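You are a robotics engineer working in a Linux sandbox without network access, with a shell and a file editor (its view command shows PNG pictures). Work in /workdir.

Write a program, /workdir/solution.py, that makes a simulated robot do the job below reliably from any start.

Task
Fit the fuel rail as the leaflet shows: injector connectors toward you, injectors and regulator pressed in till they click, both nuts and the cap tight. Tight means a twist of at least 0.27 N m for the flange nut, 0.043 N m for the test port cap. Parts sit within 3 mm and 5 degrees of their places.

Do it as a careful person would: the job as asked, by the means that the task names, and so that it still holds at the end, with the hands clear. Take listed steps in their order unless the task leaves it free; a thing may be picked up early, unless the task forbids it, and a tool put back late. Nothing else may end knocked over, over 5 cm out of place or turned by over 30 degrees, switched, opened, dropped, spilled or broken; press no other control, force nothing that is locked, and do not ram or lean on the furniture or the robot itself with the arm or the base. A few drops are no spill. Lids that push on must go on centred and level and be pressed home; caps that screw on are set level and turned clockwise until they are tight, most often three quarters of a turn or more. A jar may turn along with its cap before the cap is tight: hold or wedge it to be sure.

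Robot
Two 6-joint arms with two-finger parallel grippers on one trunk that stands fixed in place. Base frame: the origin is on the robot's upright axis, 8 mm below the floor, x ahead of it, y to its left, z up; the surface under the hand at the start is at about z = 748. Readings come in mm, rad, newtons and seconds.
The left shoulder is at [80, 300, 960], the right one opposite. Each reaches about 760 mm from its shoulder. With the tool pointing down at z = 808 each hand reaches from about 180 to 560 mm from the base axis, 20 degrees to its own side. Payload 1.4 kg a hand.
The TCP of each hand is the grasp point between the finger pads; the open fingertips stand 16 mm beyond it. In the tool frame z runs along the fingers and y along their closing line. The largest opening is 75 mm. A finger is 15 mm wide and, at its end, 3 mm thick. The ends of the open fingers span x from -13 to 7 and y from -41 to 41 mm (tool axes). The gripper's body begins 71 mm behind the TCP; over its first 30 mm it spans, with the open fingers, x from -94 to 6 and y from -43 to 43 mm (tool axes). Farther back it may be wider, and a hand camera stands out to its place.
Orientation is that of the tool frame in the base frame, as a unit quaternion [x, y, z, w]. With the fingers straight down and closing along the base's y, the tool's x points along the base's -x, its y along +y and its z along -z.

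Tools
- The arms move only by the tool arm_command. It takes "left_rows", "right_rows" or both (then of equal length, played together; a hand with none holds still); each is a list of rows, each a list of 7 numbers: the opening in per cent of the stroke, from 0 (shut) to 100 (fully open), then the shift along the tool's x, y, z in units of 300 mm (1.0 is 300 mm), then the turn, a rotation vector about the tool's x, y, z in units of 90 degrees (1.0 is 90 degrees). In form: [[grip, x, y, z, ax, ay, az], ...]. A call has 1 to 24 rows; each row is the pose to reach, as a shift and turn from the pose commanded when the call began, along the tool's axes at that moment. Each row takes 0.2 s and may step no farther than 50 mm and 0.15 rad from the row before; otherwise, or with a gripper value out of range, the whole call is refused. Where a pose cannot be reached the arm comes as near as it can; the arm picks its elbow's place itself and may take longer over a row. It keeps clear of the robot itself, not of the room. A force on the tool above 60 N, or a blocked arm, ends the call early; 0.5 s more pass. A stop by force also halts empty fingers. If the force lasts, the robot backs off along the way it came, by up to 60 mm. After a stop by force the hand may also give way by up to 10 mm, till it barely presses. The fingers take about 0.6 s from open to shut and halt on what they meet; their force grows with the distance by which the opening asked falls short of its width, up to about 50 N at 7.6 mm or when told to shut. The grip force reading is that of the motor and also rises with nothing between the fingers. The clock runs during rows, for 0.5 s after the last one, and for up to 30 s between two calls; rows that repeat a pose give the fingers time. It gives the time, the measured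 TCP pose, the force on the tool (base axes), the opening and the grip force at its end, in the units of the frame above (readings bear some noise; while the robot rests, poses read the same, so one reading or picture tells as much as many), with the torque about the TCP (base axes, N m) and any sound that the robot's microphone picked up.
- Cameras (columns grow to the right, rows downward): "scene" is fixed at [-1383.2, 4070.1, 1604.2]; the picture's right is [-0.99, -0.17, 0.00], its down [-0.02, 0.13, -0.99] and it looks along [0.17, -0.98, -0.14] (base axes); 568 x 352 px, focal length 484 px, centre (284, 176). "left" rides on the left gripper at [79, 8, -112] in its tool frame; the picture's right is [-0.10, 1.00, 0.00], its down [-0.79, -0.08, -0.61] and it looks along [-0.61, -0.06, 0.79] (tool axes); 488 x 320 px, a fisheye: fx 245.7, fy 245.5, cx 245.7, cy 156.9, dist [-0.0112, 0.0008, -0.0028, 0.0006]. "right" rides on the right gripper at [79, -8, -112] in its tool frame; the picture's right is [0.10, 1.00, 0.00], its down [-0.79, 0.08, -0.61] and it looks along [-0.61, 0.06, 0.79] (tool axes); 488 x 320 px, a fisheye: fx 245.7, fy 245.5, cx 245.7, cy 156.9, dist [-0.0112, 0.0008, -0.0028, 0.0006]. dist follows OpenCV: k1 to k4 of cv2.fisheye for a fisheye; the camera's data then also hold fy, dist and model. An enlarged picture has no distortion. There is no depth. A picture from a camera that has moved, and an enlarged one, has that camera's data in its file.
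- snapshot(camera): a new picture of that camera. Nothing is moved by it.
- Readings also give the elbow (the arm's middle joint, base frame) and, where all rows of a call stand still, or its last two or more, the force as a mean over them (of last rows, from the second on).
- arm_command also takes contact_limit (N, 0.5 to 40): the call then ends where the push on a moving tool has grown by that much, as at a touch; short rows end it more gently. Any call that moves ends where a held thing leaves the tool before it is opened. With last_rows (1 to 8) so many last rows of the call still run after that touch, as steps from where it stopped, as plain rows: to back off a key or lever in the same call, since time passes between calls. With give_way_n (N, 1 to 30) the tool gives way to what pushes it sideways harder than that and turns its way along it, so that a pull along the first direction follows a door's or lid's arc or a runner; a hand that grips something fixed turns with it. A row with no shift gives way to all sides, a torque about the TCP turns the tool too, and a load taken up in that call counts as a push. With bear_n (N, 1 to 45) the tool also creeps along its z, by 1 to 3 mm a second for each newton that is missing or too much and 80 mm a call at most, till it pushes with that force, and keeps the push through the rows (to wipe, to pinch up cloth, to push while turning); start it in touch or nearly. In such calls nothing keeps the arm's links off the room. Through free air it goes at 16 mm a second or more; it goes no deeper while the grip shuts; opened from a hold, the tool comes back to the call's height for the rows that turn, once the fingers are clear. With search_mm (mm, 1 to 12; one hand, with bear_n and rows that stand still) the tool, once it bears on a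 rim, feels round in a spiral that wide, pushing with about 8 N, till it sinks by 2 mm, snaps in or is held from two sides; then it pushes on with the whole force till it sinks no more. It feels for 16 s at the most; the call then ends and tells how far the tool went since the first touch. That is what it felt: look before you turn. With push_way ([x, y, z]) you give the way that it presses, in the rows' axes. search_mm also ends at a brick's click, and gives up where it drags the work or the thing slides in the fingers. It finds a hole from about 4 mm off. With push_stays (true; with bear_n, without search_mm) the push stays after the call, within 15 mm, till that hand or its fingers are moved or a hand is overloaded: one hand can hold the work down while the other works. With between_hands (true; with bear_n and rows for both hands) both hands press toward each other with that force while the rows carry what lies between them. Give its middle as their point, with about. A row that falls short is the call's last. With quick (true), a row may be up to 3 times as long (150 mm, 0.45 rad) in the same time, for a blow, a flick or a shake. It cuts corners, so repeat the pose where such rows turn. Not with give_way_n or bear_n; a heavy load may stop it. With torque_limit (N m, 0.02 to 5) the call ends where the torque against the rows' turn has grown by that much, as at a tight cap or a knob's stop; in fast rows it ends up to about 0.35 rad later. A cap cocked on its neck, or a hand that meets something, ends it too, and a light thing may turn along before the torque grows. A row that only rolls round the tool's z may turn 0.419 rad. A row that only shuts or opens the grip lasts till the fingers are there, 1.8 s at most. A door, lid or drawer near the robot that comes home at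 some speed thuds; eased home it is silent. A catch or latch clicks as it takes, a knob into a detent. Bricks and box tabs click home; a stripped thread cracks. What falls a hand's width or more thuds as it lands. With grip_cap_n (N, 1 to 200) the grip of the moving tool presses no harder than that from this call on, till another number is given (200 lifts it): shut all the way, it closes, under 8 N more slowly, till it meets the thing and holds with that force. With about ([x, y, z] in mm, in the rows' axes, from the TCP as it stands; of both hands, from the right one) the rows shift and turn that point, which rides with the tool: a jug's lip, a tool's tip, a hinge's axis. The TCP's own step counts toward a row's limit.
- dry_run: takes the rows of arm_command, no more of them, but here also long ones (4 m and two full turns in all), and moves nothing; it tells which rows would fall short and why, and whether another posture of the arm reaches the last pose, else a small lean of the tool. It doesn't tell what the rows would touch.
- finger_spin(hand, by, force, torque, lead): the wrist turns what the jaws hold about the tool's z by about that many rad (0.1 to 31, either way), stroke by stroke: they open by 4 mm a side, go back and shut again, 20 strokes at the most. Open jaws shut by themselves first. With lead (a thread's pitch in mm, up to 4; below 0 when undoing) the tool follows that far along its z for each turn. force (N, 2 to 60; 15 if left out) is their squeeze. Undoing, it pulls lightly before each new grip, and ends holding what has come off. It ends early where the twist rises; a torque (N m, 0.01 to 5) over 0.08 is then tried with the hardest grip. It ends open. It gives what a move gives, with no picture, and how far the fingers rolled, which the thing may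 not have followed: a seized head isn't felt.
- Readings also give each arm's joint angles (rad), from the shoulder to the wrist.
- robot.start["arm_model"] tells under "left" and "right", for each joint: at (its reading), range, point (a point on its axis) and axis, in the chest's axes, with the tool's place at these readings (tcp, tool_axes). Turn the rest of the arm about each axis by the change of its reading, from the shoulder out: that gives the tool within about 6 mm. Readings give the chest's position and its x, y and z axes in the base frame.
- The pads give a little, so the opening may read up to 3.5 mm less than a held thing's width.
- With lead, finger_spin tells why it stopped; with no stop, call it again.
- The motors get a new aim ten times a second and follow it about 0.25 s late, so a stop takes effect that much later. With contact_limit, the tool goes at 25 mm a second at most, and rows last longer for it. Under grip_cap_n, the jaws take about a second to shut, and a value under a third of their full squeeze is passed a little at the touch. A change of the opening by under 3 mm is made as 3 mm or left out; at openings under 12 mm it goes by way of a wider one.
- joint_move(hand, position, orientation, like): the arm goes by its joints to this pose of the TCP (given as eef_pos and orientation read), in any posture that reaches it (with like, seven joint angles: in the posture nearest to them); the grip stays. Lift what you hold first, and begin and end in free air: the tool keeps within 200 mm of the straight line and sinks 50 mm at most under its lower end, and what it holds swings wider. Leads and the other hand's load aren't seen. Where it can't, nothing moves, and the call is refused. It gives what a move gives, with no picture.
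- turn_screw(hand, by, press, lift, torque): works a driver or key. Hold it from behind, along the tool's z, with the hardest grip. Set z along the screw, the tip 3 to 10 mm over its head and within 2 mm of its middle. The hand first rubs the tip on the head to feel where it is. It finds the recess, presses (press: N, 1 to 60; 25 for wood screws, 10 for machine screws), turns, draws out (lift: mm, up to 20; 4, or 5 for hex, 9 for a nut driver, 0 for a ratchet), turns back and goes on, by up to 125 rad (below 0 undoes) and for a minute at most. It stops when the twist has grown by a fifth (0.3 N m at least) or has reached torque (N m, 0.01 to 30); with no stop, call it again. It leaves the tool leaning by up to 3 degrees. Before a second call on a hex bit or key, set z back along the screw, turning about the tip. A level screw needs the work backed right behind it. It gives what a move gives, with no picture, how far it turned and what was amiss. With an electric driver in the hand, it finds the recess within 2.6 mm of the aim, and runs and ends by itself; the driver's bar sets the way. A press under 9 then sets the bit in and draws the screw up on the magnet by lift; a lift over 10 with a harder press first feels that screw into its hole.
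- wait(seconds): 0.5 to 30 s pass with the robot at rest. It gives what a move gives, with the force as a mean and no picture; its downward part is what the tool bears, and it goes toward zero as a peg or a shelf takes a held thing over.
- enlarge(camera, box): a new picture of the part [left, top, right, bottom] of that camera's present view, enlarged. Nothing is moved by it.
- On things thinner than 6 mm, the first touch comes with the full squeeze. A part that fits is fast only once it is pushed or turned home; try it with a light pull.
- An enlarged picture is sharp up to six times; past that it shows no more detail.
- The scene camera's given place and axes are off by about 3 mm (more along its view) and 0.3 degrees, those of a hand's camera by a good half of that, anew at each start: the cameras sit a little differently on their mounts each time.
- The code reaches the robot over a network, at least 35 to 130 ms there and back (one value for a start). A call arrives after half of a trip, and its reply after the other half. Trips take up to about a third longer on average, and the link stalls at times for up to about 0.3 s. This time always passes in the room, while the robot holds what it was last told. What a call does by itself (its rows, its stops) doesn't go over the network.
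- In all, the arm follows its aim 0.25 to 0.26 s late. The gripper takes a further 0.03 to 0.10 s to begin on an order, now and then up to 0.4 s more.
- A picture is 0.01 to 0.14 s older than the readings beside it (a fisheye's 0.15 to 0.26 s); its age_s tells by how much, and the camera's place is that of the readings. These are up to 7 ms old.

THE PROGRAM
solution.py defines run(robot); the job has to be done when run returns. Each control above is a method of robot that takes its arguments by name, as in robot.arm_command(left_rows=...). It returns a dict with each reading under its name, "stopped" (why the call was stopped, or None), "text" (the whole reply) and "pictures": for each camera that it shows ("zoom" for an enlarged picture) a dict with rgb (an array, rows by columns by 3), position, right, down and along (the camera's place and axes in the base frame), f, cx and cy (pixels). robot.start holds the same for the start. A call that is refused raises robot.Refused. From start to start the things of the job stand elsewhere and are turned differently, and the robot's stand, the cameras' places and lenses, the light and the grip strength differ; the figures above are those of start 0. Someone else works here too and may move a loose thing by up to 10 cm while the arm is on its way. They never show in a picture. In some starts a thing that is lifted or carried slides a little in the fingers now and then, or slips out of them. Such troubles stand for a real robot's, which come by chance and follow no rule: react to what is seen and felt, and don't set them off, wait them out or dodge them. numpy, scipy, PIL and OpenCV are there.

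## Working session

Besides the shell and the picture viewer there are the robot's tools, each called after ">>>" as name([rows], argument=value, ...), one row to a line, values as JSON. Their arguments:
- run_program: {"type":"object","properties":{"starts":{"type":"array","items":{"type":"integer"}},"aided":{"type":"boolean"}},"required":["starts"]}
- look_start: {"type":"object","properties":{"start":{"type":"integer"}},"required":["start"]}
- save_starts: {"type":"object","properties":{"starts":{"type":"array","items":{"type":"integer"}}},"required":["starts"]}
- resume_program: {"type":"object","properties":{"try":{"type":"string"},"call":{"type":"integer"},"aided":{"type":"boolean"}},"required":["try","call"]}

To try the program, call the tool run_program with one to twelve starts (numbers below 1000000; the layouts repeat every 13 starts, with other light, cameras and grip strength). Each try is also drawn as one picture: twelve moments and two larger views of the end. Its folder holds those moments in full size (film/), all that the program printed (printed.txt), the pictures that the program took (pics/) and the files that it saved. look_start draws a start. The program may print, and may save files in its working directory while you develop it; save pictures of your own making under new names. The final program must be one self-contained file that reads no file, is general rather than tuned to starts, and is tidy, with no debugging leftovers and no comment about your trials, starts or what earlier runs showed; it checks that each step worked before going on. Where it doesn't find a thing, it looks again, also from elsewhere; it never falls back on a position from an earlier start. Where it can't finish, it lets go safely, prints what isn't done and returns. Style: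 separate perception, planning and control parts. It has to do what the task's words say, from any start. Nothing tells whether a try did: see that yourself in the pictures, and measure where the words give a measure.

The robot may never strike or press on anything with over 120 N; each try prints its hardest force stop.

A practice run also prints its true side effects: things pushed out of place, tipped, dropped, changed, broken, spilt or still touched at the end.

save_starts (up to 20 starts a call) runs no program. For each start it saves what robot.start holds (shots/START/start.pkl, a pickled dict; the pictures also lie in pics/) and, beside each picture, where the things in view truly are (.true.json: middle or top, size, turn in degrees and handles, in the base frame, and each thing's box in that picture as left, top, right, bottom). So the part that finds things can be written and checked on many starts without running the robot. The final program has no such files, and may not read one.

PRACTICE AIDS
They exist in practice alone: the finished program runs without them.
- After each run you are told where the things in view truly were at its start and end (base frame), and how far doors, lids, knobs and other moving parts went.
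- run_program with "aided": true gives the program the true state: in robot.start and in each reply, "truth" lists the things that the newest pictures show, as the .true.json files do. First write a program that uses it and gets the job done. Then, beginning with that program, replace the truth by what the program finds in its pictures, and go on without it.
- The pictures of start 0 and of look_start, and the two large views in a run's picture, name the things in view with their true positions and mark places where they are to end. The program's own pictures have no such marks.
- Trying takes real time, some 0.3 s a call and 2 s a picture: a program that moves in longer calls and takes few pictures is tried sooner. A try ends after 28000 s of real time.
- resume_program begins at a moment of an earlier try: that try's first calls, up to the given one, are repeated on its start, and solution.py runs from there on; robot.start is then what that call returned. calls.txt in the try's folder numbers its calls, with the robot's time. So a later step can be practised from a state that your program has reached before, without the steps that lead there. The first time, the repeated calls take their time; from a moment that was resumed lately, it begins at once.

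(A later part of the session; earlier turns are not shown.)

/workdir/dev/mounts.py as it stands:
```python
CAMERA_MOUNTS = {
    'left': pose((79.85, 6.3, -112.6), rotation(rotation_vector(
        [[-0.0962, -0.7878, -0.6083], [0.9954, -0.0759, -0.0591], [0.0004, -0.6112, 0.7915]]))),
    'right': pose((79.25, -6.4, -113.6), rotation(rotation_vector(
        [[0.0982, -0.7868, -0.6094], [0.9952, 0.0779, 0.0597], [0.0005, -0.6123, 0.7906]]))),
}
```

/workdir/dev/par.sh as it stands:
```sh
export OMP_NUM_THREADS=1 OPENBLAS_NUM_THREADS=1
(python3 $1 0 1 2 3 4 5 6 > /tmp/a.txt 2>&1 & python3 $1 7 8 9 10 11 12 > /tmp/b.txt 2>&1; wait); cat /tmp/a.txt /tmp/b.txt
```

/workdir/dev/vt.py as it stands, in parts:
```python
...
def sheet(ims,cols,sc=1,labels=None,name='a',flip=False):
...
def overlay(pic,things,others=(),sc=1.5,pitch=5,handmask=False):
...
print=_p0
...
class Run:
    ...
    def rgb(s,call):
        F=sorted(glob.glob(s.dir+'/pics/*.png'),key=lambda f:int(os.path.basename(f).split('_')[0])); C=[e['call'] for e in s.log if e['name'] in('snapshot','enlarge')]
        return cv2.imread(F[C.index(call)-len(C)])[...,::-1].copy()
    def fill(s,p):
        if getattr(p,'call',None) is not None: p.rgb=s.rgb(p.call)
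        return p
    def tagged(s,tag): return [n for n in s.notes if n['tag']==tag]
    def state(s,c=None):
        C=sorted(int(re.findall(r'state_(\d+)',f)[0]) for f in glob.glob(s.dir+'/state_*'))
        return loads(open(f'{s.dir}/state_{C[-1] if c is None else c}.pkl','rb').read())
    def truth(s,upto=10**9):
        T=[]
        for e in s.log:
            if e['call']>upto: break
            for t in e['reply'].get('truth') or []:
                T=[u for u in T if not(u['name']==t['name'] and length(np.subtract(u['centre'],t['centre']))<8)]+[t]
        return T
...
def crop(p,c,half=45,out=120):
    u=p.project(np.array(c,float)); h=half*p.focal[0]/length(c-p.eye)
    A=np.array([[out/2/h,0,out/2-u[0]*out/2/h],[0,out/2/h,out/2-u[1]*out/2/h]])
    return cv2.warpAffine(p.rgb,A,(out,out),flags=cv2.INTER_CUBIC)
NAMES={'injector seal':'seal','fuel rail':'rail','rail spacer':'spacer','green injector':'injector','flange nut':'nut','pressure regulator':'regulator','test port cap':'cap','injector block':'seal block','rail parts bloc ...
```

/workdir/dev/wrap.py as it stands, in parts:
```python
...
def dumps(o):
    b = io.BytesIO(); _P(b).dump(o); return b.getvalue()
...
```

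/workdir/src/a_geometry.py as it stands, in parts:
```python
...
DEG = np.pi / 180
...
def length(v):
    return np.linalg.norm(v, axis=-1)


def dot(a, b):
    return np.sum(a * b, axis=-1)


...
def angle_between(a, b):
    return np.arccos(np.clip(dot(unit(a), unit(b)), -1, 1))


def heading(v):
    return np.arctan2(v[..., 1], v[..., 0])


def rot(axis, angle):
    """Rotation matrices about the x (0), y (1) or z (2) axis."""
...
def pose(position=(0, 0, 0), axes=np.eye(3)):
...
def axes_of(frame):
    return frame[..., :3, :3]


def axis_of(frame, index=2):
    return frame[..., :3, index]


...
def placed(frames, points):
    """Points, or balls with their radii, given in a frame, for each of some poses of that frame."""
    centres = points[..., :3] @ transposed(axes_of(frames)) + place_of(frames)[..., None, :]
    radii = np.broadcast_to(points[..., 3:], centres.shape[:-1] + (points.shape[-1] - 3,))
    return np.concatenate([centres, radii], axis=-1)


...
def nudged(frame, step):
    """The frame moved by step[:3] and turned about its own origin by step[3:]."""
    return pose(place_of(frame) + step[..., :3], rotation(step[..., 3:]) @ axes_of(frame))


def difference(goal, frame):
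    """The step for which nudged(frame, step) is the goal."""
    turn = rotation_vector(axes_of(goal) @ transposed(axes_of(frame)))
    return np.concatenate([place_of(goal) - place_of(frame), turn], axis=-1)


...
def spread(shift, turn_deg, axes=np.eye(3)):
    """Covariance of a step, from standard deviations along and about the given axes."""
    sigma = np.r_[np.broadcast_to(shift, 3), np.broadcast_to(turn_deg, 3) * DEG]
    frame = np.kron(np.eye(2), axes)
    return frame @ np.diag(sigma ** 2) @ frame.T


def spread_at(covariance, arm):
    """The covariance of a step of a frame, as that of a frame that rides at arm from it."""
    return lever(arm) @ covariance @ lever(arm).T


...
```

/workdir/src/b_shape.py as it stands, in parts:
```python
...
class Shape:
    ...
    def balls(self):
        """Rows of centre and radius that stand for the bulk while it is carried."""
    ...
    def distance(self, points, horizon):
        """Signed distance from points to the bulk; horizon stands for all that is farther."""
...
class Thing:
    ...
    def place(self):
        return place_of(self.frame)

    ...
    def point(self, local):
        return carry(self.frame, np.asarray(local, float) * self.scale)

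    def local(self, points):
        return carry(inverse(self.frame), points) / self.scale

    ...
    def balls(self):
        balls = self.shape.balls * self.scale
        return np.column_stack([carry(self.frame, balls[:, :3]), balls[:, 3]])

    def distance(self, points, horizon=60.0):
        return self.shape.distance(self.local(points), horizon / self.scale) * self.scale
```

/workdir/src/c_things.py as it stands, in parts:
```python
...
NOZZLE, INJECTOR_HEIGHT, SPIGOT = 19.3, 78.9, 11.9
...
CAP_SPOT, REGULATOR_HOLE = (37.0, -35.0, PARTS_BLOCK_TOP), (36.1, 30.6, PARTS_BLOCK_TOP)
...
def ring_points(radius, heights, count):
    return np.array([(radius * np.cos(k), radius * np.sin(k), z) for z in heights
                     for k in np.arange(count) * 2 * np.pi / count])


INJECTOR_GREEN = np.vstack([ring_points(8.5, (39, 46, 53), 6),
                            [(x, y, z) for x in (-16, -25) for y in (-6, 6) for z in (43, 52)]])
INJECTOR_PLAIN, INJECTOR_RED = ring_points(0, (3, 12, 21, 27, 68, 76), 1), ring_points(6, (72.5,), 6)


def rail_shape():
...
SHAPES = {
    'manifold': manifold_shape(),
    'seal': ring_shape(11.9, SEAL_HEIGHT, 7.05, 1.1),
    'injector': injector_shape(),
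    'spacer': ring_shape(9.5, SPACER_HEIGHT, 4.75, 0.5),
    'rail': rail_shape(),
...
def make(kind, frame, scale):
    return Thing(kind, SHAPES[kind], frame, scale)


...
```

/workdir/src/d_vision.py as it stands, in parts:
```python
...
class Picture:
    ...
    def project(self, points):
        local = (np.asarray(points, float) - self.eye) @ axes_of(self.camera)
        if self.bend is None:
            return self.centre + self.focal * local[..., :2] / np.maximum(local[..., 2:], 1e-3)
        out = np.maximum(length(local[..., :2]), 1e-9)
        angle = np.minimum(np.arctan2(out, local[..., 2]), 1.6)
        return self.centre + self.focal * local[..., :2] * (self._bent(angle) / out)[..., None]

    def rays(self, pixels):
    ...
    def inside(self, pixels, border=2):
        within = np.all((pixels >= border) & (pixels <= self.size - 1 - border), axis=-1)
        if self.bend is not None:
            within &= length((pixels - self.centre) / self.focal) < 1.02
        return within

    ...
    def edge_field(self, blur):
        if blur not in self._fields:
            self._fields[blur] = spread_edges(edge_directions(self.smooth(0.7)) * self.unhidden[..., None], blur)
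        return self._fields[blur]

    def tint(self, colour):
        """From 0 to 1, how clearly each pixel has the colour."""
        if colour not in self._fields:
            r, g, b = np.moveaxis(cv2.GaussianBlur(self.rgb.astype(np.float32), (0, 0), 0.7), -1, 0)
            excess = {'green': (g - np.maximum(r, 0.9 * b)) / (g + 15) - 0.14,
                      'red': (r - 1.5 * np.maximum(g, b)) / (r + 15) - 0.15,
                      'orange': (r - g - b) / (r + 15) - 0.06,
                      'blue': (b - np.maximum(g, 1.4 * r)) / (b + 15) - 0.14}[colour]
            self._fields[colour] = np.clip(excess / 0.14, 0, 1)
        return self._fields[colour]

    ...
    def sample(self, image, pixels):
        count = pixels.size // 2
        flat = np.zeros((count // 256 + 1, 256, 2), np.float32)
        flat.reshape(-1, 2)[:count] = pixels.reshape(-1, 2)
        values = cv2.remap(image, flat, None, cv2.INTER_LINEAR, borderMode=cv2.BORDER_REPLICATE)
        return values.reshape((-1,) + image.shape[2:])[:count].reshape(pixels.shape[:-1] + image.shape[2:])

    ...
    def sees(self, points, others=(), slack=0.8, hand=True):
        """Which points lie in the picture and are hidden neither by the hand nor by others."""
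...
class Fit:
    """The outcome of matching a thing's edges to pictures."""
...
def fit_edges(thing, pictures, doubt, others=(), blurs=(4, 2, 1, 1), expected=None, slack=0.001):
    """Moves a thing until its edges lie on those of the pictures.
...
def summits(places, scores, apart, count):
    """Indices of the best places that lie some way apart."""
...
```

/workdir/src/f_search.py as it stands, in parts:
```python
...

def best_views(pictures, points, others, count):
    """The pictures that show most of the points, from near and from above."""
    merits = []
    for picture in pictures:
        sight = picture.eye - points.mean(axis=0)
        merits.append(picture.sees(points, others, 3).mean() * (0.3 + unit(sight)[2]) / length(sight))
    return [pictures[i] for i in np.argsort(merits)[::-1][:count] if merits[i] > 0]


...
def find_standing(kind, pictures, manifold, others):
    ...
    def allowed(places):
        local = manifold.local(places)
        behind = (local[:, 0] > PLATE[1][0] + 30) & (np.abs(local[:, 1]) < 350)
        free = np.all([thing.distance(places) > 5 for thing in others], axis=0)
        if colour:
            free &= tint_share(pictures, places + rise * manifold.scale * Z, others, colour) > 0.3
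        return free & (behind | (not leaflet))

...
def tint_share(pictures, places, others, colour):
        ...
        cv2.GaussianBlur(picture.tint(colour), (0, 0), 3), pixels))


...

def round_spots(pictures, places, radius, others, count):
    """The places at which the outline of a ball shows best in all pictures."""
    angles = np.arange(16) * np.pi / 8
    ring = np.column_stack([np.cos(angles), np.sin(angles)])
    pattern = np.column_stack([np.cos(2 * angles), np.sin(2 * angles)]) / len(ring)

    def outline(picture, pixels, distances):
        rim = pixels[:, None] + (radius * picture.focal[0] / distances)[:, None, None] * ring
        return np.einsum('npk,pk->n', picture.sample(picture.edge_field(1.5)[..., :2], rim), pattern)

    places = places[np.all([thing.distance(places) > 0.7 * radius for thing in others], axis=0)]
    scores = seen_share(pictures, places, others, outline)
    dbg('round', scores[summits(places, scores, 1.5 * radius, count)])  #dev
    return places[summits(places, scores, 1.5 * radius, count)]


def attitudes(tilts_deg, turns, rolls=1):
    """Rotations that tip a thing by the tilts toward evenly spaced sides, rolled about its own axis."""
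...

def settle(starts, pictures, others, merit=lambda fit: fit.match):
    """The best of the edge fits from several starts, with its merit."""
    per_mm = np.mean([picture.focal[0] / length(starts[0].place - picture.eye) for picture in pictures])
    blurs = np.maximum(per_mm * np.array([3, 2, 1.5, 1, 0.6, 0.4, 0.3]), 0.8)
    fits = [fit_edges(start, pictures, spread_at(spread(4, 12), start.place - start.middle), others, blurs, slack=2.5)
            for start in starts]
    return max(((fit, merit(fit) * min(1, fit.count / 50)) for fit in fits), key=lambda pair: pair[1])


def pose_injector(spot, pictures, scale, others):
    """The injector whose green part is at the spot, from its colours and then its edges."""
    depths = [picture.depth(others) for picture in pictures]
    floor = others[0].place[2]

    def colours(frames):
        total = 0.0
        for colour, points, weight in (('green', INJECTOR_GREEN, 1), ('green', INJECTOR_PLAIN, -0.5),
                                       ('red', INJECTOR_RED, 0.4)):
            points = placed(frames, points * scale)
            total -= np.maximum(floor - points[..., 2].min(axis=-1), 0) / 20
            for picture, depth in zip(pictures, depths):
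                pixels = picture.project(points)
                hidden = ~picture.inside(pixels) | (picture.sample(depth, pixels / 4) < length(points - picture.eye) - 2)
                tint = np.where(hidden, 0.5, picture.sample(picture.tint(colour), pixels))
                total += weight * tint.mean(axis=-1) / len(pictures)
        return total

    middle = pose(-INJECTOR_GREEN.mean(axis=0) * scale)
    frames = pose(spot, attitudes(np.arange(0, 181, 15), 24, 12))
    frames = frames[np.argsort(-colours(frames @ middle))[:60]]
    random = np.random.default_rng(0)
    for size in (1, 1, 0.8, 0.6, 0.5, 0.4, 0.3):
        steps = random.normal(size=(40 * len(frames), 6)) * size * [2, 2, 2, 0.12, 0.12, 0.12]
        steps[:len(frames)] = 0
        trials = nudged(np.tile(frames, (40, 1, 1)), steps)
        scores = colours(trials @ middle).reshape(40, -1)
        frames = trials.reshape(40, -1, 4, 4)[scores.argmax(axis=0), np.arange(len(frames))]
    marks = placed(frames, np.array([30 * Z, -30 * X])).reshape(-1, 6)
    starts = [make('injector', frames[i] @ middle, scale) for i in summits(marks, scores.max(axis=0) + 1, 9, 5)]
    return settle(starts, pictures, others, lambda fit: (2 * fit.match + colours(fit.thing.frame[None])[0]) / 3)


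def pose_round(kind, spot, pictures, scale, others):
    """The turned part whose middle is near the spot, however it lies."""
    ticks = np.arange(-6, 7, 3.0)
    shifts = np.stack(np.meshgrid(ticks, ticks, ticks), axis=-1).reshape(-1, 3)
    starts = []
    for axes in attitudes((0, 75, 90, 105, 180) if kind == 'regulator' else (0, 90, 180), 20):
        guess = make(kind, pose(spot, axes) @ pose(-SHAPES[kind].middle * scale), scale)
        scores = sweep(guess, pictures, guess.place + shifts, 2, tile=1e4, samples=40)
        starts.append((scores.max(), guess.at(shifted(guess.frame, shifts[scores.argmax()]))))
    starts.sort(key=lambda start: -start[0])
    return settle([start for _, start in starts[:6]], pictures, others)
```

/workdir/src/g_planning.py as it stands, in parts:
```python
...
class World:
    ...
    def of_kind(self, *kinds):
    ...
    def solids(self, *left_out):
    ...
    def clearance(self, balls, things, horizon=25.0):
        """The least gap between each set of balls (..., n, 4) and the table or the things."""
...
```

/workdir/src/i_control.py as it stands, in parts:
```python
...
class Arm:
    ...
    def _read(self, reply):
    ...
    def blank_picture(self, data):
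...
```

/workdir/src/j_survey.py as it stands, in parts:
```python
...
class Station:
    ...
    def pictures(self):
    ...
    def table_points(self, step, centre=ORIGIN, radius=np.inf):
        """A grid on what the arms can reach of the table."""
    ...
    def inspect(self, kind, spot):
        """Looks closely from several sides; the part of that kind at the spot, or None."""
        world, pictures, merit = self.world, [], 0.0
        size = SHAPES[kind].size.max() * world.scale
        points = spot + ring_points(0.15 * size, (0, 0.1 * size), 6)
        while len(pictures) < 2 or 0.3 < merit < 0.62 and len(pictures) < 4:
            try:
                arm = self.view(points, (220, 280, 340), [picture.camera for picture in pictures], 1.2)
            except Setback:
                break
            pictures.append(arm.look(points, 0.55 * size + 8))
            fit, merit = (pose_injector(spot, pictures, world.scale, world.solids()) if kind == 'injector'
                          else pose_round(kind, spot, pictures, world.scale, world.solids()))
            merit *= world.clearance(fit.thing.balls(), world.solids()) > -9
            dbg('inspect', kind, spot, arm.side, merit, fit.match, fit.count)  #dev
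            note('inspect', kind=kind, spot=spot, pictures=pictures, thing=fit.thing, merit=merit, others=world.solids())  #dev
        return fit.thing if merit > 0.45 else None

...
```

```bash
cd /workdir; grep -E "inspect|round|green" runs/025_start15/dbg.txt | cut -c1-120;  grep -E "inspect reg|round" runs/025_start14/dbg.txt | head -12| cut -c1-120; cat > /tmp/t.py <<'E'
exec(open('/workdir/dev/vt.py').read())
R=Run('025_start15/'); N=R.tagged('inspect'); ims=[]
last={tuple(n['spot']):n for n in N}
for n in last.values():
    if n['kind']=='injector' and n['spot'][0]>560 and n['spot'][1]<150:
        for p in n['pictures']: ims.append(overlay(R.fill(p),[n['thing']],n['others'],sc=.6))
sheet(ims,4)
E
python3 /tmp/t.py
```

```text
[99] green [0.7  0.66 0.62 0.62]
[102] inspect injector [629.1  -28.96 752.13] left 0.5299264466908057 0.2854448502729058 358
[104] inspect injector [629.1  -28.96 752.13] left 0.48302784491654555 0.23976471914464714 629
[106] inspect injector [629.1  -28.96 752.13] left 0.46902567821862967 0.2541798538062375 983
[111] inspect injector [629.1  -28.96 752.13] right 0.4590878969492449 0.23856617293906457 1362
[111] green [0.66 0.62 0.62 0.5 ]
[113] inspect injector [569.68 199.54 749.13] right 0.753846959718454 0.6674728042608323 353
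[118] inspect injector [569.68 199.54 749.13] left 0.8042763777736465 0.7355931990899304 721
[118] green [0.62 0.62 0.51 0.5 ]
[120] inspect injector [462.97 385.74 749.13] left 0.8442435496622775 0.7317821992299638 337
[123] inspect injector [462.97 385.74 749.13] left 0.7884482402223174 0.7362756350812054 678
[123] green [0.62 0.53 0.51 0.5 ]
[125] inspect injector [577.92  99.39 782.13] left 0.6048040432145794 0.43000637254276863 156
[128] inspect injector [577.92  99.39 782.13] left 0.5743226943467995 0.40824891262575097 472
[130] inspect injector [577.92  99.39 782.13] left 0.49562340748210637 0.3200215383902175 770
[132] inspect injector [577.92  99.39 782.13] left 0.5452739482123582 0.36825683256595265 1025
[132] round [0.25 0.23 0.21 0.2  0.2 ]
[132] round [0.14 0.14]
[134] inspect regulator [568.11 -74.38 758.9 ] left 0.0 0.3675394947834187 266
[137] inspect regulator [568.11 -74.38 758.9 ] left 0.3292297656765578 0.3292297656765578 573
[142] inspect regulator [568.11 -74.38 758.9 ] right 0.3917270811181106 0.3917270811181106 726
[144] inspect regulator [568.11 -74.38 758.9 ] right 0.38693610981700005 0.38693610981700005 1183
[146] inspect regulator [376.2  -16.8  753.67] right 0.26480363657481226 0.26480363657481226 378
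[149] inspect regulator [376.2  -16.8  753.67] right 0.0 0.21859989441824754 478
[152] inspect regulator [ 491.35 -154.98  758.9 ] right 0.8502636940011752 0.8502636940011752 383
[154] inspect regulator [ 491.35 -154.98  758.9 ] right 0.8329091598292744 0.8329091598292744 791
[120] round [0.22 0.18 0.18 0.18 0.17]
[120] round [0.12 0.12]
[122] inspect regulator [ 492.74 -169.76  764.96] right 0.2796173729607181 0.2796173729607181 256
[124] inspect regulator [ 492.74 -169.76  764.96] right 0.0 0.3226608451791425 507
[126] inspect regulator [ 484.33 -350.72  764.96] right 0.0 0.27210787656262586 343
[128] inspect regulator [ 484.33 -350.72  764.96] right 0.0 0.29099198333645754 606
[130] inspect regulator [ 341.25 -342.3   759.22] right 0.3486843964241755 0.3486843964241755 362
[133] inspect regulator [ 341.25 -342.3   759.22] right 0.34826862898184374 0.34826862898184374 709
[135] inspect regulator [ 341.25 -342.3   759.22] right 0.29219811807968427 0.29219811807968427 1142
[137] inspect regulator [ 311.79 -169.76  759.22] right 0.2354371301150348 0.2354371301150348 394
[140] inspect regulator [ 311.79 -169.76  759.22] right 0.23077472592507364 0.23077472592507364 660
[142] inspect regulator [ 484.33 -262.34  764.96] right 0.0 0.32128724236144585 338
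```

View /workdir/pics/a.png

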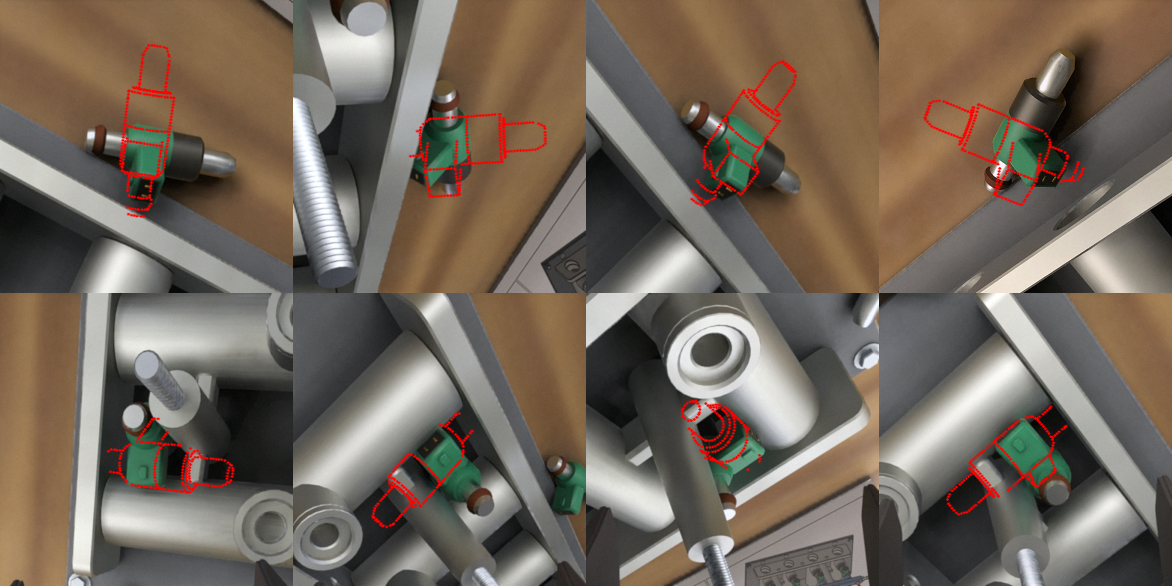

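```bash
cd /workdir; python3 - <<'E'
p='src/f_search.py'; s=open(p).read()
a=s.index('def settle('); b=s.index('def pose_round')
s=s[:a]+'''def settle(starts, pictures, others, merit=lambda fit: fit.match):
    """The best of the edge fits from several starts, with its merit."""
    per_mm = np.mean([picture.focal[0] / length(starts[0].place - picture.eye) for picture in pictures])
    others = [thing for thing in others if any(in_the_way(thing, picture.eye, starts[0].middle) for picture in pictures)]
    for blurs in ((3, 2, 1.5), (1.5, 1, 0.6, 0.4, 0.3)):
        fits = [fit_edges(start, pictures, spread_at(spread(4, 12), start.place - start.middle), others,
                          np.maximum(per_mm * np.array(blurs), 0.8), slack=2.5) for start in starts]
        ranked = sorted(((fit, merit(fit) * min(1, fit.count / 50)) for fit in fits), key=lambda pair: -pair[1])
        starts = [fit.thing for fit, _ in ranked[:4]]
    return ranked[0]


def pose_injector(spot, pictures, scale, others):
    """The injector whose green part is at the spot, from its colours and then its edges."""
    depths = [picture.depth(others) for picture in pictures]
    floor = others[0].place[2]

    def colours(frames):
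        total = 0.0
        for colour, points, weight in (('green', INJECTOR_GREEN, 0.8), ('green', INJECTOR_PLAIN, -0.5),
                                       ('red', INJECTOR_RED, 0.25), ('dark', INJECTOR_DARK, 0.35)):
            points = placed(frames, points * scale)
            total -= np.maximum(floor - points[..., 2].min(axis=-1), 0) / 20
            for picture, depth in zip(pictures, depths):
                pixels = picture.project(points)
                hidden = ~picture.inside(pixels) | (picture.sample(depth, pixels / 4) < length(points - picture.eye) - 2)
                tint = np.where(hidden, 0.5, picture.sample(picture.tint(colour), pixels))
                total += weight * tint.mean(axis=-1) / len(pictures)
        return total

    def unlike(frames, scores, apart, count):
        marks = (axes_of(frames) @ [[0, -0.7], [0, 0], [1, 0]]).reshape(-1, 6)
        return frames[summits(marks, scores + 9, apart, count)]

    middle = pose(-INJECTOR_GREEN.mean(axis=0) * scale)
    frames = pose(spot, attitudes(np.arange(0, 181, 15), 24, 12))
    frames = unlike(frames, colours(frames @ middle), 0.5, 70)
    random = np.random.default_rng(0)
    for size in (1.5, 1.2, 1, 0.8, 0.6, 0.4, 0.3):
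        steps = random.normal(size=(40 * len(frames), 6)) * size * [2.5, 2.5, 2.5, 0.1, 0.1, 0.1]
        steps[:len(frames)] = 0
        trials = nudged(np.tile(frames, (40, 1, 1)), steps)
        scores = colours(trials @ middle).reshape(40, -1)
        frames = trials.reshape(40, -1, 4, 4)[scores.argmax(axis=0), np.arange(len(frames))]
    starts = [make('injector', frame @ middle, scale) for frame in unlike(frames, scores.max(axis=0), 0.4, 12)]
    return settle(starts, pictures, others, lambda fit: (3 * fit.match + colours(fit.thing.frame[None])[0]) / 4)


'''+s[b:]
s=s.replace('''def best_views(''','''def in_the_way(thing, eye, target, radius=60.0):
    """Whether the thing comes near enough to the line of sight to hide something at the target."""
    return thing.distance(np.linspace(eye, target, 12), 2 * radius).min() < radius


def best_views(''')
open(p,'w').write(s)
p='src/c_things.py'; s=open(p).read()
s=s.replace('''ring_points(6, (72.5,), 6)
''','''ring_points(6, (72.5,), 6)
INJECTOR_DARK = ring_points(8.5, (24, 31), 5)
''')
open(p,'w').write(s)
p='src/d_vision.py'; s=open(p).read()
s=s.replace('''                      'orange':''','''                      'dark': 0.3 * (0.8 - np.maximum(r, g) / np.percentile(r, 70)),
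                      'orange':''')
open(p,'w').write(s)
E
cat > dev/ti.py <<'E'
exec(open('/workdir/dev/vt.py').read())
for n in sys.argv[1:]:
    if int(n)>11: continue
    R=Run(f'025_start{int(n)+13}/'); last={tuple(n['spot']):n for n in R.tagged('inspect') if n['kind']=='injector'}; out=[]; t=time.time()
    for l in last.values():
        P=[R.fill(p) for p in l['pictures']]; s=l['thing'].scale
        f,m=pose_injector(l['spot'],P[:2],s,l['others']); o=f"{m:.2f} t{angle_between(axis_of(f.thing.frame),Z)/DEG:.0f} d{length(difference(f.thing.frame,l['thing'].frame)[3:])/DEG:.0f}:"
        for p in P:
            g,m=pose_injector(l['spot'],[p],s,l['others']); o+=f" {m:.2f}/{length(difference(f.thing.frame,g.thing.frame)[3:])/DEG:.0f}"
        out.append(o)
    print(n,' | '.join(out),'%.0fs'%(time.time()-t))
E
sh dev/par.sh dev/ti.py
```

```text
0 0.85 t90 d0: 0.90/2 0.84/0 | 0.76 t90 d0: 0.76/4 0.81/22 | 0.74 t90 d0: 0.79/1 0.76/0 | 0.78 t90 d0: 0.83/0 0.79/0 5s
1 0.84 t90 d0: 0.85/3 0.85/0 | 0.81 t92 d0: 0.92/22 0.60/40 | 0.80 t90 d0: 0.92/10 0.77/1 | 0.79 t89 d0: 0.87/2 0.74/0 5s
2 0.68 t90 d101: 0.76/28 0.63/1 0.49/37 0.53/57 | 0.79 t95 d1: 0.80/5 0.80/8 | 0.77 t90 d0: 0.84/2 0.74/0 | 0.52 t104 d180: 0.60/147 0.56/77 0.47/169 0.62/153 7s
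3 0.90 t90 d0: 0.91/8 0.91/0 | 0.87 t90 d0: 0.91/2 0.82/1 | 0.90 t90 d0: 0.92/2 0.90/0 | 0.85 t89 d0: 0.89/1 0.86/1 5s
4 0.89 t90 d0: 0.94/1 0.85/0 | 0.83 t90 d0: 0.88/0 0.76/1 | 0.86 t74 d0: 0.89/2 0.87/1 | 0.84 t89 d1: 0.92/1 0.77/2 5s
5 0.86 t89 d0: 0.92/4 0.86/0 | 0.90 t90 d0: 0.96/3 0.88/0 | 0.90 t90 d0: 0.92/2 0.87/0 | 0.87 t90 d0: 0.93/0 0.83/3 5s
6 0.85 t95 d0: 0.89/8 0.83/1 | 0.81 t106 d0: 0.76/6 0.84/2 | 0.80 t91 d0: 0.86/0 0.80/0 | 0.79 t90 d0: 0.88/1 0.81/1 5s
7 0.87 t91 d0: 0.92/10 0.85/1 | 0.84 t90 d0: 0.87/2 0.81/1 | 0.30 t148 d145: 0.39/158 0.45/94 | 0.86 t90 d6: 0.90/3 0.83/6 | 0.87 t91 d0: 0.92/4 0.78/39 7s
8 0.83 t90 d0: 0.82/0 0.86/1 | 0.81 t90 d0: 0.81/1 0.87/3 | 0.80 t90 d0: 0.85/1 0.79/0 | 0.83 t90 d0: 0.83/0 0.84/0 5s
9 0.84 t85 d0: 0.90/11 0.84/0 | 0.84 t90 d0: 0.93/0 0.81/1 | 0.69 t90 d66: 0.77/1 0.72/0 | 0.86 t90 d0: 0.90/9 0.84/1 | 0.79 t90 d0: 0.87/3 0.73/1 6s
10 0.73 t91 d28: 0.79/63 0.79/28 | 0.75 t86 d38: 0.81/36 0.77/38 | 0.50 t85 d84: 0.61/39 0.49/73 | 0.78 t89 d0: 0.81/1 0.54/73 | 0.75 t74 d0: 0.76/1 0.77/0 0.92/1 7s
11 0.86 t89 d0: 0.92/11 0.83/4 | 0.89 t90 d0: 0.94/3 0.81/61 | 0.89 t90 d0: 0.94/0 0.87/0 | 0.84 t90 d0: 0.93/3 0.79/2 5s
```

```bash
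cd /workdir; cat > /tmp/t.py <<'E'
exec(open('/workdir/dev/vt.py').read())
def allpics(R,S,upto=10**9):
    out=[]; last={}
    for e in R.log:
        if 'left_joint angles' in e['reply']: last=e['reply']
        if e['name']=='snapshot' and e['call']<=upto:
            arm=S.arms[e['kw']['camera']]; arm.column=None; arm._read(last); d=dict(e['reply']['pictures'][arm.side]); d['rgb']=R.rgb(e['call']); out.append(arm.blank_picture(d))
    return out
ims=[]
for n,c,u in ((13,(555,-497,826),106),(14,(566,-437,757),240)):
    R=Run(f'025_start{n}/'); S=R.state(); P=allpics(R,S,u); c=np.array(c,float)
    V=[p for p in P if p.sees(c[None],[S.world.manifold])[0]]; print([(p.call,int(length(p.eye-c))) for p in V])
    ims+=[crop(p,c,110 if n==13 else 60,160) for p in V[:8 if n==13 else 16]]
    if n==13: print([p.sample(p.rgb,p.project(c[None])) for p in V],tint_share(P,c[None],[],'orange'))
sheet(ims,8)
E
python3 /tmp/t.py; sed -n '/^def allpics/,/return out/p' /tmp/t.py >> dev/vt.py
```

```text
[(10, 751), (12, 851), (15, 622), (22, 623), (30, 717), (43, 556), (49, 717), (62, 608), (66, 622), (93, 250), (106, 334)]
[array([[160,  69,  25]], dtype=uint8), array([[164,  68,  28]], dtype=uint8), array([[157,  63,  22]], dtype=uint8), array([[136,  57,  22]], dtype=uint8), array([[130,  54,  20]], dtype=uint8), array([[129,  63,  44]], dtype=uint8), array([[120,  58,  41]], dtype=uint8), array([[143,  71,  52]], dtype=uint8), array([[114,  55,  44]], dtype=uint8), array([[149,  78,  62]], dtype=uint8), array([[119,  59,  42]], dtype=uint8)] [0.18]
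[(10, 735), (16, 572), (19, 509), (23, 615), (26, 617), (30, 595), (33, 617), (43, 560), (48, 541), (52, 537), (66, 503), (77, 416), (90, 401), (159, 380)]
```

View /workdir/pics/a.png

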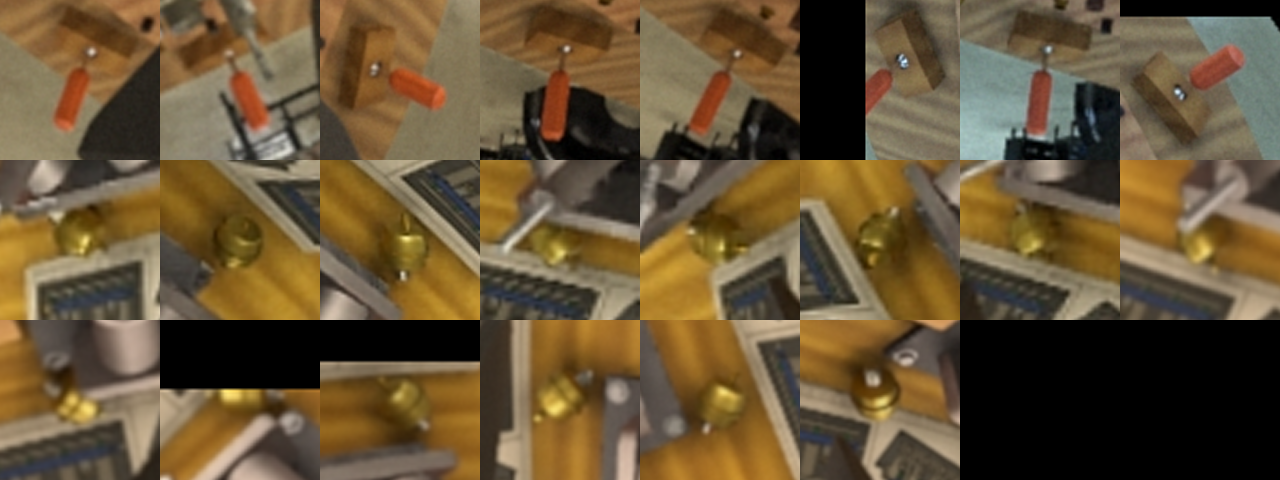

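```bash
cd /workdir; python3 - <<'E'
p='src/f_search.py'; s=open(p).read()
s=s.replace('''    floor = others[0].place[2]

    def colours(frames):
        total = 0.0
''','''    greens = [green_pixels(picture, spot, others) for picture in pictures]
    floor = others[0].place[2]

    def colours(frames):
        total = 0.0
        for picture, green in zip(pictures, greens):
            pixels = picture.project(placed(frames, INJECTOR_CORE * scale))
            misses = length(pixels[:, None] - green[:, None]).min(axis=-1) * length(spot - picture.eye) / picture.focal[0]
            total -= np.clip((misses / scale - 12) / 5, 0, 1).sum(axis=-1) / (len(green) + 1) / len(pictures)
''')
s=s.replace('''def pose_injector(''','''def green_pixels(picture, spot, others):
    """Some of the green pixels round a spot that belong to none of the others."""
    pixels = 4 * np.argwhere(picture.tint('green')[::4, ::4] > 0.7)[:, ::-1]
    pixels = pixels[length(np.cross(picture.rays(pixels), spot - picture.eye)) < 35]
    for thing in others:
        if thing.kind == 'injector':
            pixels = pixels[length(np.cross(picture.rays(pixels), thing.point(INJECTOR_CORE[2]) - picture.eye)) > 22]
    return pixels[::len(pixels) // 40 + 1]


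def pose_injector(''')
s=s.replace("(3 * fit.match + colours(fit.thing.frame[None])[0]) / 4","(2 * fit.match + colours(fit.thing.frame[None])[0]) / 3")
s=s.replace('''            free &= tint_share(pictures, places + rise * manifold.scale * Z, others, colour) > 0.3
''','''            tint = tint_share(pictures, places + rise * manifold.scale * Z, others, colour)
            free &= tint >= 0.4 * tint.max()
''')
open(p,'w').write(s)
p='src/c_things.py'; s=open(p).read()
s=s.replace('''INJECTOR_DARK = ring_points(8.5, (24, 31), 5)
''','''INJECTOR_DARK = ring_points(8.5, (24, 31), 5)
INJECTOR_CORE = np.array([(0, 0, 42), (0, 0, 52), (-12, 0, 48), (-22, 0, 48)], float)
''')
open(p,'w').write(s)
p='src/j_survey.py'; s=open(p).read()
s=s.replace("world.clearance(fit.thing.balls(), world.solids()) > -9","world.clearance(fit.thing.balls(), [world.manifold] + world.of_kind(kind)) > -9")
s=s.replace("return fit.thing if merit > 0.45 else None","return fit.thing if merit > 0.5 else None")
open(p,'w').write(s)
E
cat > /tmp/t.py <<'E'
exec(open('/workdir/dev/vt.py').read())
ims=[]
for n,ks in ((15,(0,3)),(23,(0,1))):
    R=Run(f'025_start{n}/'); last=list({tuple(n['spot']):n for n in R.tagged('inspect') if n['kind']=='injector'}.values())
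    for k in ks:
        l=last[k]; P=[R.fill(p) for p in l['pictures']]
        f,m=pose_injector(l['spot'],P[:2],l['thing'].scale,l['others']); print(m,f.match,f.thing.middle)
        ims+=[overlay(p,[f.thing],l['others'],sc=.6) for p in P[:2]]
sheet(ims,4)
R=Run('025_start14/'); S=R.state(); W=S.world; L=W.of_kind('leaflet')[0]; print(L.place,L.scale,heading(axis_of(L.frame,0))/DEG,L.local([566,-437,757.]),[t for t in R.truth() if t['name']=='leaflet'])
P=allpics(R,S,240); c=np.array([566,-437,757.]); print(round_spots(P,S.table_points(4,c,30)+17*Z,19,W.solids(),2),len(S.table_points(4,c,30)))
E
python3 /tmp/t.py; grep patch runs/025_start14/dbg.txt | head -28 | cut -c1-70 | paste - -
```

```text
0.6875235731189969 0.6610469627313685 [631.06 -37.05 748.45]
0.5085747965677206 0.34555024020588726 [585.27  93.62 781.97]
0.8146110486931758 0.6887410336825268 [427.55  76.26 751.02]
0.8116602078489977 0.6677457448941664 [445.98 203.83 748.99]
[ 598.62 -326.53  742.03] 0.98 -0.9626783055881479 [ -31.43 -113.35   14.52] [{'name': 'leaflet', 'centre': [773.0, 1044.0, 882.0], 'size': [454.0, 208.0, 287.0], 'yaw': -92.0, 'tilt': 0, 'foot_top_z': [738.0, 1025.0]}, {'name': 'leaflet', 'centre': [705.0, -329.0, 882.0], 'size': [454.0, 208.0, 287.0], 'yaw': -91.0, 'tilt': 0, 'foot_top_z': [738.0, 1025.0]}]
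round [0.12 0.08]
[[ 567.   -436.    759.18]
 [ 559.   -464.    759.18]] 179
[72] patch [540.   425.   758.18] 89 514 82	[77] patch [ 515.   -600.    758.18] 76 310 76
[82] patch [565.   625.   758.18] 51 189 49	[84] patch [290.   250.   758.18] 49 118 45
[86] patch [615.   200.   758.18] 40 69 40	[90] patch [ 615.   -375.    758.18] 12 18 12
[93] patch [665.   550.   758.18] 2 6 2	[95] patch [215.   675.   758.18] 2 4 2
[98] patch [ 215.   -700.    758.18] 1 2 1	[100] patch [ 215.   -200.    758.18] 1 1 1
[156] patch [540.   325.   758.18] 83 374 79	[159] patch [ 515.   -600.    758.18] 73 274 66
[162] patch [565.   200.   758.18] 52 232 46	[166] patch [565.   625.   758.18] 50 192 50
[170] patch [ 515.   -650.    758.18] 44 139 41	[173] patch [ 290.   -650.    758.18] 28 95 28
[176] patch [590.   125.   758.18] 19 68 19	[178] patch [215.   625.   758.18] 15 42 15
[180] patch [215.   225.   758.18] 9 29 9	[183] patch [590.   325.   758.18] 7 18 7
[186] patch [ 490.   -700.    758.18] 2 11 2	[187] patch [ 215.   -200.    758.18] 2 9 0
[190] patch [215.   300.   758.18] 2 7 2	[194] patch [215.   675.   758.18] 2 5 2
[197] patch [ 215.   -700.    758.18] 1 3 1	[199] patch [ 590.   -325.    758.18] 1 2 1
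[201] patch [640.    50.   758.18] 1 1 1	[242] patch [540.   575.   758.18] 58 219 58
```

View /workdir/pics/a.png

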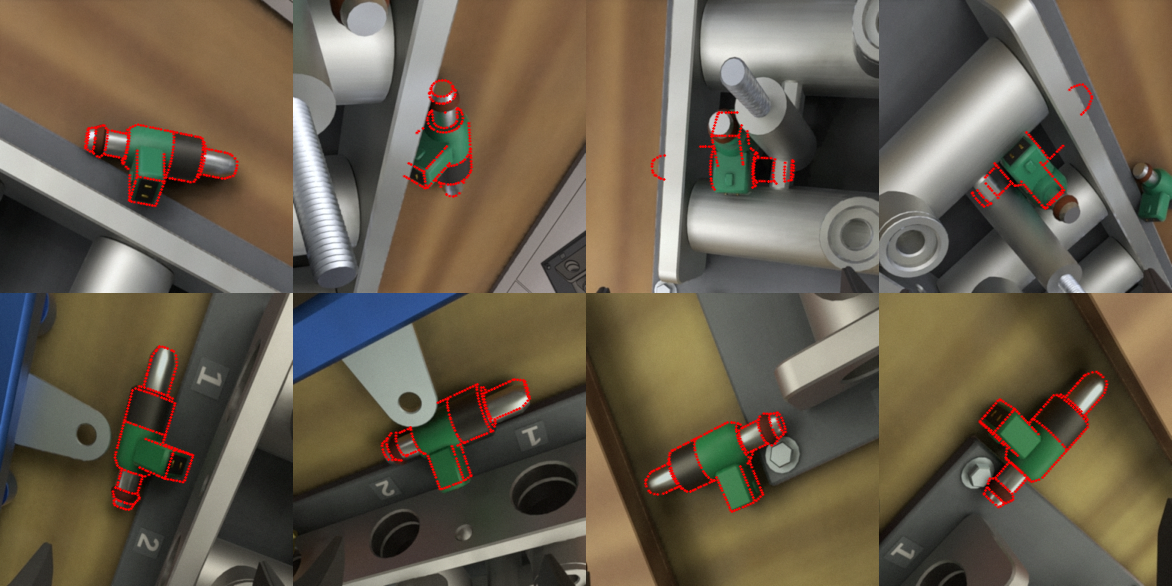

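```bash
cd /workdir; python3 - <<'E'
p='src/f_search.py'; s=open(p).read()
s=s.replace('''        total = 0.0
        for picture, green in''','''        spine = placed(frames, INJECTOR_PLAIN * scale)
        gaps = np.minimum(others[0].distance(spine.reshape(-1, 3), 5).reshape(len(frames), -1), spine[..., 2] - floor)
        total = np.minimum(gaps - 2, 0).sum(axis=-1) / 20
        for picture, green in''')
s=s.replace('''            total -= np.maximum(floor - points[..., 2].min(axis=-1), 0) / 20
''','')
s=s.replace("INJECTOR_PLAIN * scale)","ring_points(0, range(3, 78, 6), 1) * scale)")
s=s.replace('''def round_spots(pictures, places, radius, others, count):
    """The places at which the outline of a ball shows best in all pictures."""''','''def round_spots(pictures, places, radius, colour, others, count):
    """The places at which a ball of that colour shows best in all pictures."""''')
s=s.replace('''        return np.einsum('npk,pk->n', picture.sample(picture.edge_field(1.5)[..., :2], rim), pattern)
''','''        tint = picture.sample(picture.tint(colour), (rim + pixels[:, None]) / 2).mean(axis=1)
        return tint * np.maximum(dot(picture.sample(picture.edge_field(1.5)[..., :2], rim), pattern), 0).sum(axis=1)
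''')
open(p,'w').write(s)
p='src/d_vision.py'; s=open(p).read()
s=s.replace('''                      'orange':''','''                      'brass': (np.minimum(r, 1.25 * g) - 1.3 * b) / (r + 15),
                      'orange':''')
open(p,'w').write(s)
E
cat > dev/tr.py <<'E'
exec(open('/workdir/dev/vt.py').read())
sc=[]
def dbg(*a): sc.append(a[1])
for n in sys.argv[1:]:
    if int(n)>11: continue
    R=Run(f'025_start{int(n)+13}/'); S=R.state(); W=S.world; W.things=[t for t in W.things if t.kind!='regulator']; sc.clear()
    P=allpics(R,S,R.tagged('inspect')[0]['call']); c=np.array([t['centre'] for t in R.truth() if 'regul' in t['name']][0])
    size=SHAPES['regulator'].size*W.scale; pl=S.table_points(size[0]/9)
    sp=round_spots(P,pl+.45*size.min()*Z,size[0]/2,'brass',W.solids(),8); d=length((sp-c)[:,:2]); print(n,d.argmin(),int(d.min()),sc[0])
    if n=='2':
        l=list({tuple(n['spot']):n for n in R.tagged('inspect') if n['kind']=='injector'}.values())[3]; P=[R.fill(p) for p in l['pictures']]
        for k in (2,3,4): f,m=pose_injector(l['spot'],P[:k],W.scale,l['others']); print(m,f.match,axis_of(f.thing.frame))
E
sh dev/par.sh dev/tr.py
```

```text
0 0 1 [0.21 0.19 0.16 0.16 0.15 0.15 0.14 0.14]
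1 0 6 [0.22 0.21 0.21 0.2  0.2  0.19 0.19 0.19]
2 0 5 [0.3  0.24 0.23 0.22 0.22 0.2  0.19 0.19]
0.47841663967147285 0.2760970580252784 [-0.7   0.07 -0.71]
0.46659757293479265 0.2894188857509424 [-0.71 -0.07 -0.7 ]
0.4574967748786201 0.30415756958834356 [-0.61  0.04 -0.79]
3 0 3 [0.61 0.19 0.19 0.18 0.18 0.18 0.18 0.17]
4 0 4 [0.32 0.21 0.2  0.2  0.2  0.2  0.19 0.19]
5 0 1 [0.35 0.23 0.23 0.22 0.21 0.21 0.2  0.19]
6 0 9 [0.33 0.21 0.21 0.21 0.2  0.19 0.19 0.18]
7 0 10 [0.49 0.2  0.19 0.18 0.18 0.17 0.17 0.17]
8 0 1 [0.41 0.24 0.22 0.22 0.21 0.21 0.2  0.2 ]
9 0 4 [0.27 0.23 0.22 0.21 0.21 0.21 0.21 0.2 ]
10 0 3 [0.37 0.22 0.21 0.2  0.2  0.2  0.2  0.2 ]
11 0 4 [0.34 0.22 0.22 0.21 0.21 0.21 0.19 0.19]
```

```bash
cd /workdir; cat > /tmp/t.py <<'E'
exec(open('/workdir/dev/vt.py').read())
R=Run(f'025_start15/'); l=list({tuple(n['spot']):n for n in R.tagged('inspect') if n['kind']=='injector'}.values())[3]; P=[R.fill(p) for p in l['pictures']]; s=l['thing'].scale; M=l['others'][0]
st=[make('injector',pose(l['spot'],rot(2,-np.pi/2))@pose(-INJECTOR_GREEN.mean(0)*s+d),s) for d in np.random.default_rng(0).normal(size=(12,3))*3]
f,m=settle(st,P,l['others']); print(m,M.local(f.thing.place),axis_of(f.thing.frame),l['spot'],f.thing.point(INJECTOR_GREEN.mean(0)))
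_s=settle
def settle(starts,pictures,others,merit):
    F=lambda t:Fit(t,0,0,0)
    print('true',3*merit(F(f.thing)))
    for t in starts: print(axis_of(t.frame),3*merit(F(t)))
    return _s(starts,pictures,others,merit)
pose_injector(l['spot'],P[:2],s,l['others'])
sheet([overlay(p,[f.thing,M],l['others'][1:],sc=.7,pitch=9) for p in P],4)
E
python3 /tmp/t.py
```

```text
0.5999800866949402 [70.38 95.84  8.62] [0.01 0.   1.  ] [577.92  99.39 782.13] [577.56  92.57 786.16]
true 0.5510159257097502
[-0.98  0.13 -0.13] 1.0188531790819193
[-0.95  0.04 -0.3 ] 1.0091665475913192
[-0.94  0.21 -0.27] 0.9599604864758198
[-0.7   0.11 -0.71] 0.9138844221326603
[ 0.87 -0.48  0.14] 0.9033972708537963
[ 0.99 -0.15  0.02] 0.9021538791517709
[ 0.99  0.05 -0.12] 0.8999971380639538
[ 0.95 -0.21  0.24] 0.8999113806006076
[-0.61 -0.12 -0.78] 0.8933694160901353
[-0.58  0.52 -0.63] 0.8819983043755848
[-0.23  0.94 -0.24] 0.8811039732836687
[ 0.08 -0.98  0.17] 0.8759425055176073
```

View /workdir/pics/a.png

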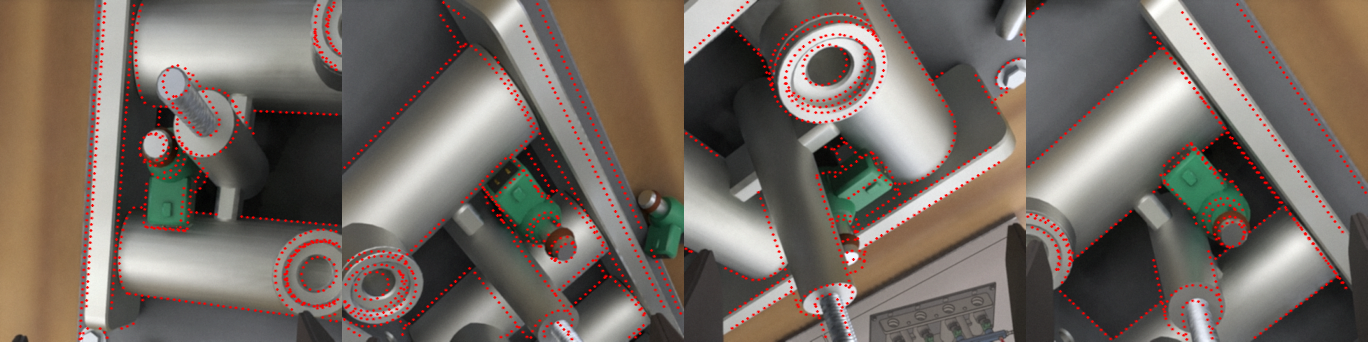

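```bash
cd /workdir; python3 - <<'E'
p='src/f_search.py'; s=open(p).read()
s=s.replace('''(('green', INJECTOR_GREEN, 0.8), ('green', INJECTOR_PLAIN, -0.5),
                                       ('red', INJECTOR_RED, 0.25), ('dark', INJECTOR_DARK, 0.35)):''','''(('green', INJECTOR_GREEN, 0.6), ('red', INJECTOR_RED, 0.3),
                                       ('dark', INJECTOR_DARK, 0.3)):''')
s=s.replace('''                tint = np.where(hidden, 0.5,''','''                hidden |= (colour != 'green') & (picture.sample(picture.tint('green'), pixels) > 0.5)
                tint = np.where(hidden, 0.4,''')
open(p,'w').write(s)
p='src/c_things.py'; s=open(p).read()
s=s.replace('''INJECTOR_PLAIN, INJECTOR_RED = ring_points(0, (3, 12, 21, 27, 68, 76), 1), ring_points(6, (72.5,), 6)
INJECTOR_DARK = ring_points(8.5, (24, 31), 5)''','''INJECTOR_DARK, INJECTOR_RED = ring_points(8.5, (24, 31), 5), ring_points(6.5, (72.5,), 6)''')
open(p,'w').write(s)
E
cat > dev/ti.py <<'E'
exec(open('/workdir/dev/vt.py').read())
for n in sys.argv[1:]:
    if int(n)>11: continue
    R=Run(f'025_start{int(n)+13}/'); last={tuple(n['spot']):n for n in R.tagged('inspect') if n['kind']=='injector'}; out=[]; t=time.time()
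    S=R.state(); W=S.world; W.things=[t for t in W.things if t.kind!='injector']
    for l in last.values():
        if any(length(t.point(INJECTOR_CORE[2])-l['spot'])<25 for t in W.of_kind('injector')): continue
        P=[R.fill(p) for p in l['pictures']]; s=l['thing'].scale
        f,m=pose_injector(l['spot'],P[:2],s,W.solids()); o=f"{m:.2f} t{angle_between(axis_of(f.thing.frame),Z)/DEG:.0f} d{length(difference(f.thing.frame,l['thing'].frame)[3:])/DEG:.0f}"
        if m>.5: W.things.append(f.thing)
        out.append(o)
    T={NAMES.get(t['name']):t for t in R.truth()}
    if not W.of_kind('driver'): W.things.append(make('driver',pose([*T['driver']['centre'][:2],W.table],rot(2,T['driver']['yaw']*DEG+np.pi/2)),W.scale))
    if not W.of_kind('regulator'):
        c=T['regulator']['centre']; W.things.append(make('regulator',pose(c,rot(2,45*DEG)@rot(1,np.pi/2))@pose(-28.6*Z*W.scale) if n=='1' else pose(W.of_kind('parts block')[0].point(REGULATOR_HOLE-SPIGOT*Z)),W.scale))
    open(f'/workdir/dev/world{n}.pkl','wb').write(dumps(S))
    print(n,' | '.join(out),'%.0fs'%(time.time()-t))
E
sh dev/par.sh dev/ti.py
```

```text
0 0.83 t90 d0 | 0.76 t90 d0 | 0.75 t90 d0 | 0.78 t90 d0 4s
1 0.81 t90 d0 | 0.79 t92 d0 | 0.77 t90 d0 | 0.77 t89 d0 4s
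2 0.69 t90 d101 | 0.76 t95 d0 | 0.75 t90 d0 | 0.48 t9 d115 4s
3 0.88 t90 d0 | 0.83 t90 d0 | 0.89 t90 d0 | 0.85 t89 d0 4s
4 0.86 t90 d0 | 0.79 t90 d0 | 0.80 t74 d0 | 0.82 t89 d1 4s
5 0.81 t89 d9 | 0.89 t90 d0 | 0.88 t90 d0 | 0.86 t90 d0 4s
6 0.81 t95 d0 | 0.79 t106 d0 | 0.83 t91 d0 | 0.79 t90 d0 4s
7 0.84 t91 d0 | 0.81 t90 d0 | 0.13 t91 d150 | 0.82 t90 d6 | 0.85 t91 d0 5s
8 0.78 t90 d0 | 0.76 t90 d0 | 0.79 t90 d0 | 0.80 t90 d0 4s
9 0.84 t85 d0 | 0.82 t90 d0 | 0.82 t90 d0 | 0.83 t90 d0 4s
10 0.64 t88 d24 | 0.74 t85 d0 | 0.74 t89 d0 | 0.72 t74 d0 4s
11 0.83 t89 d0 | 0.90 t90 d1 | 0.90 t90 d0 | 0.86 t90 d2 4s
```

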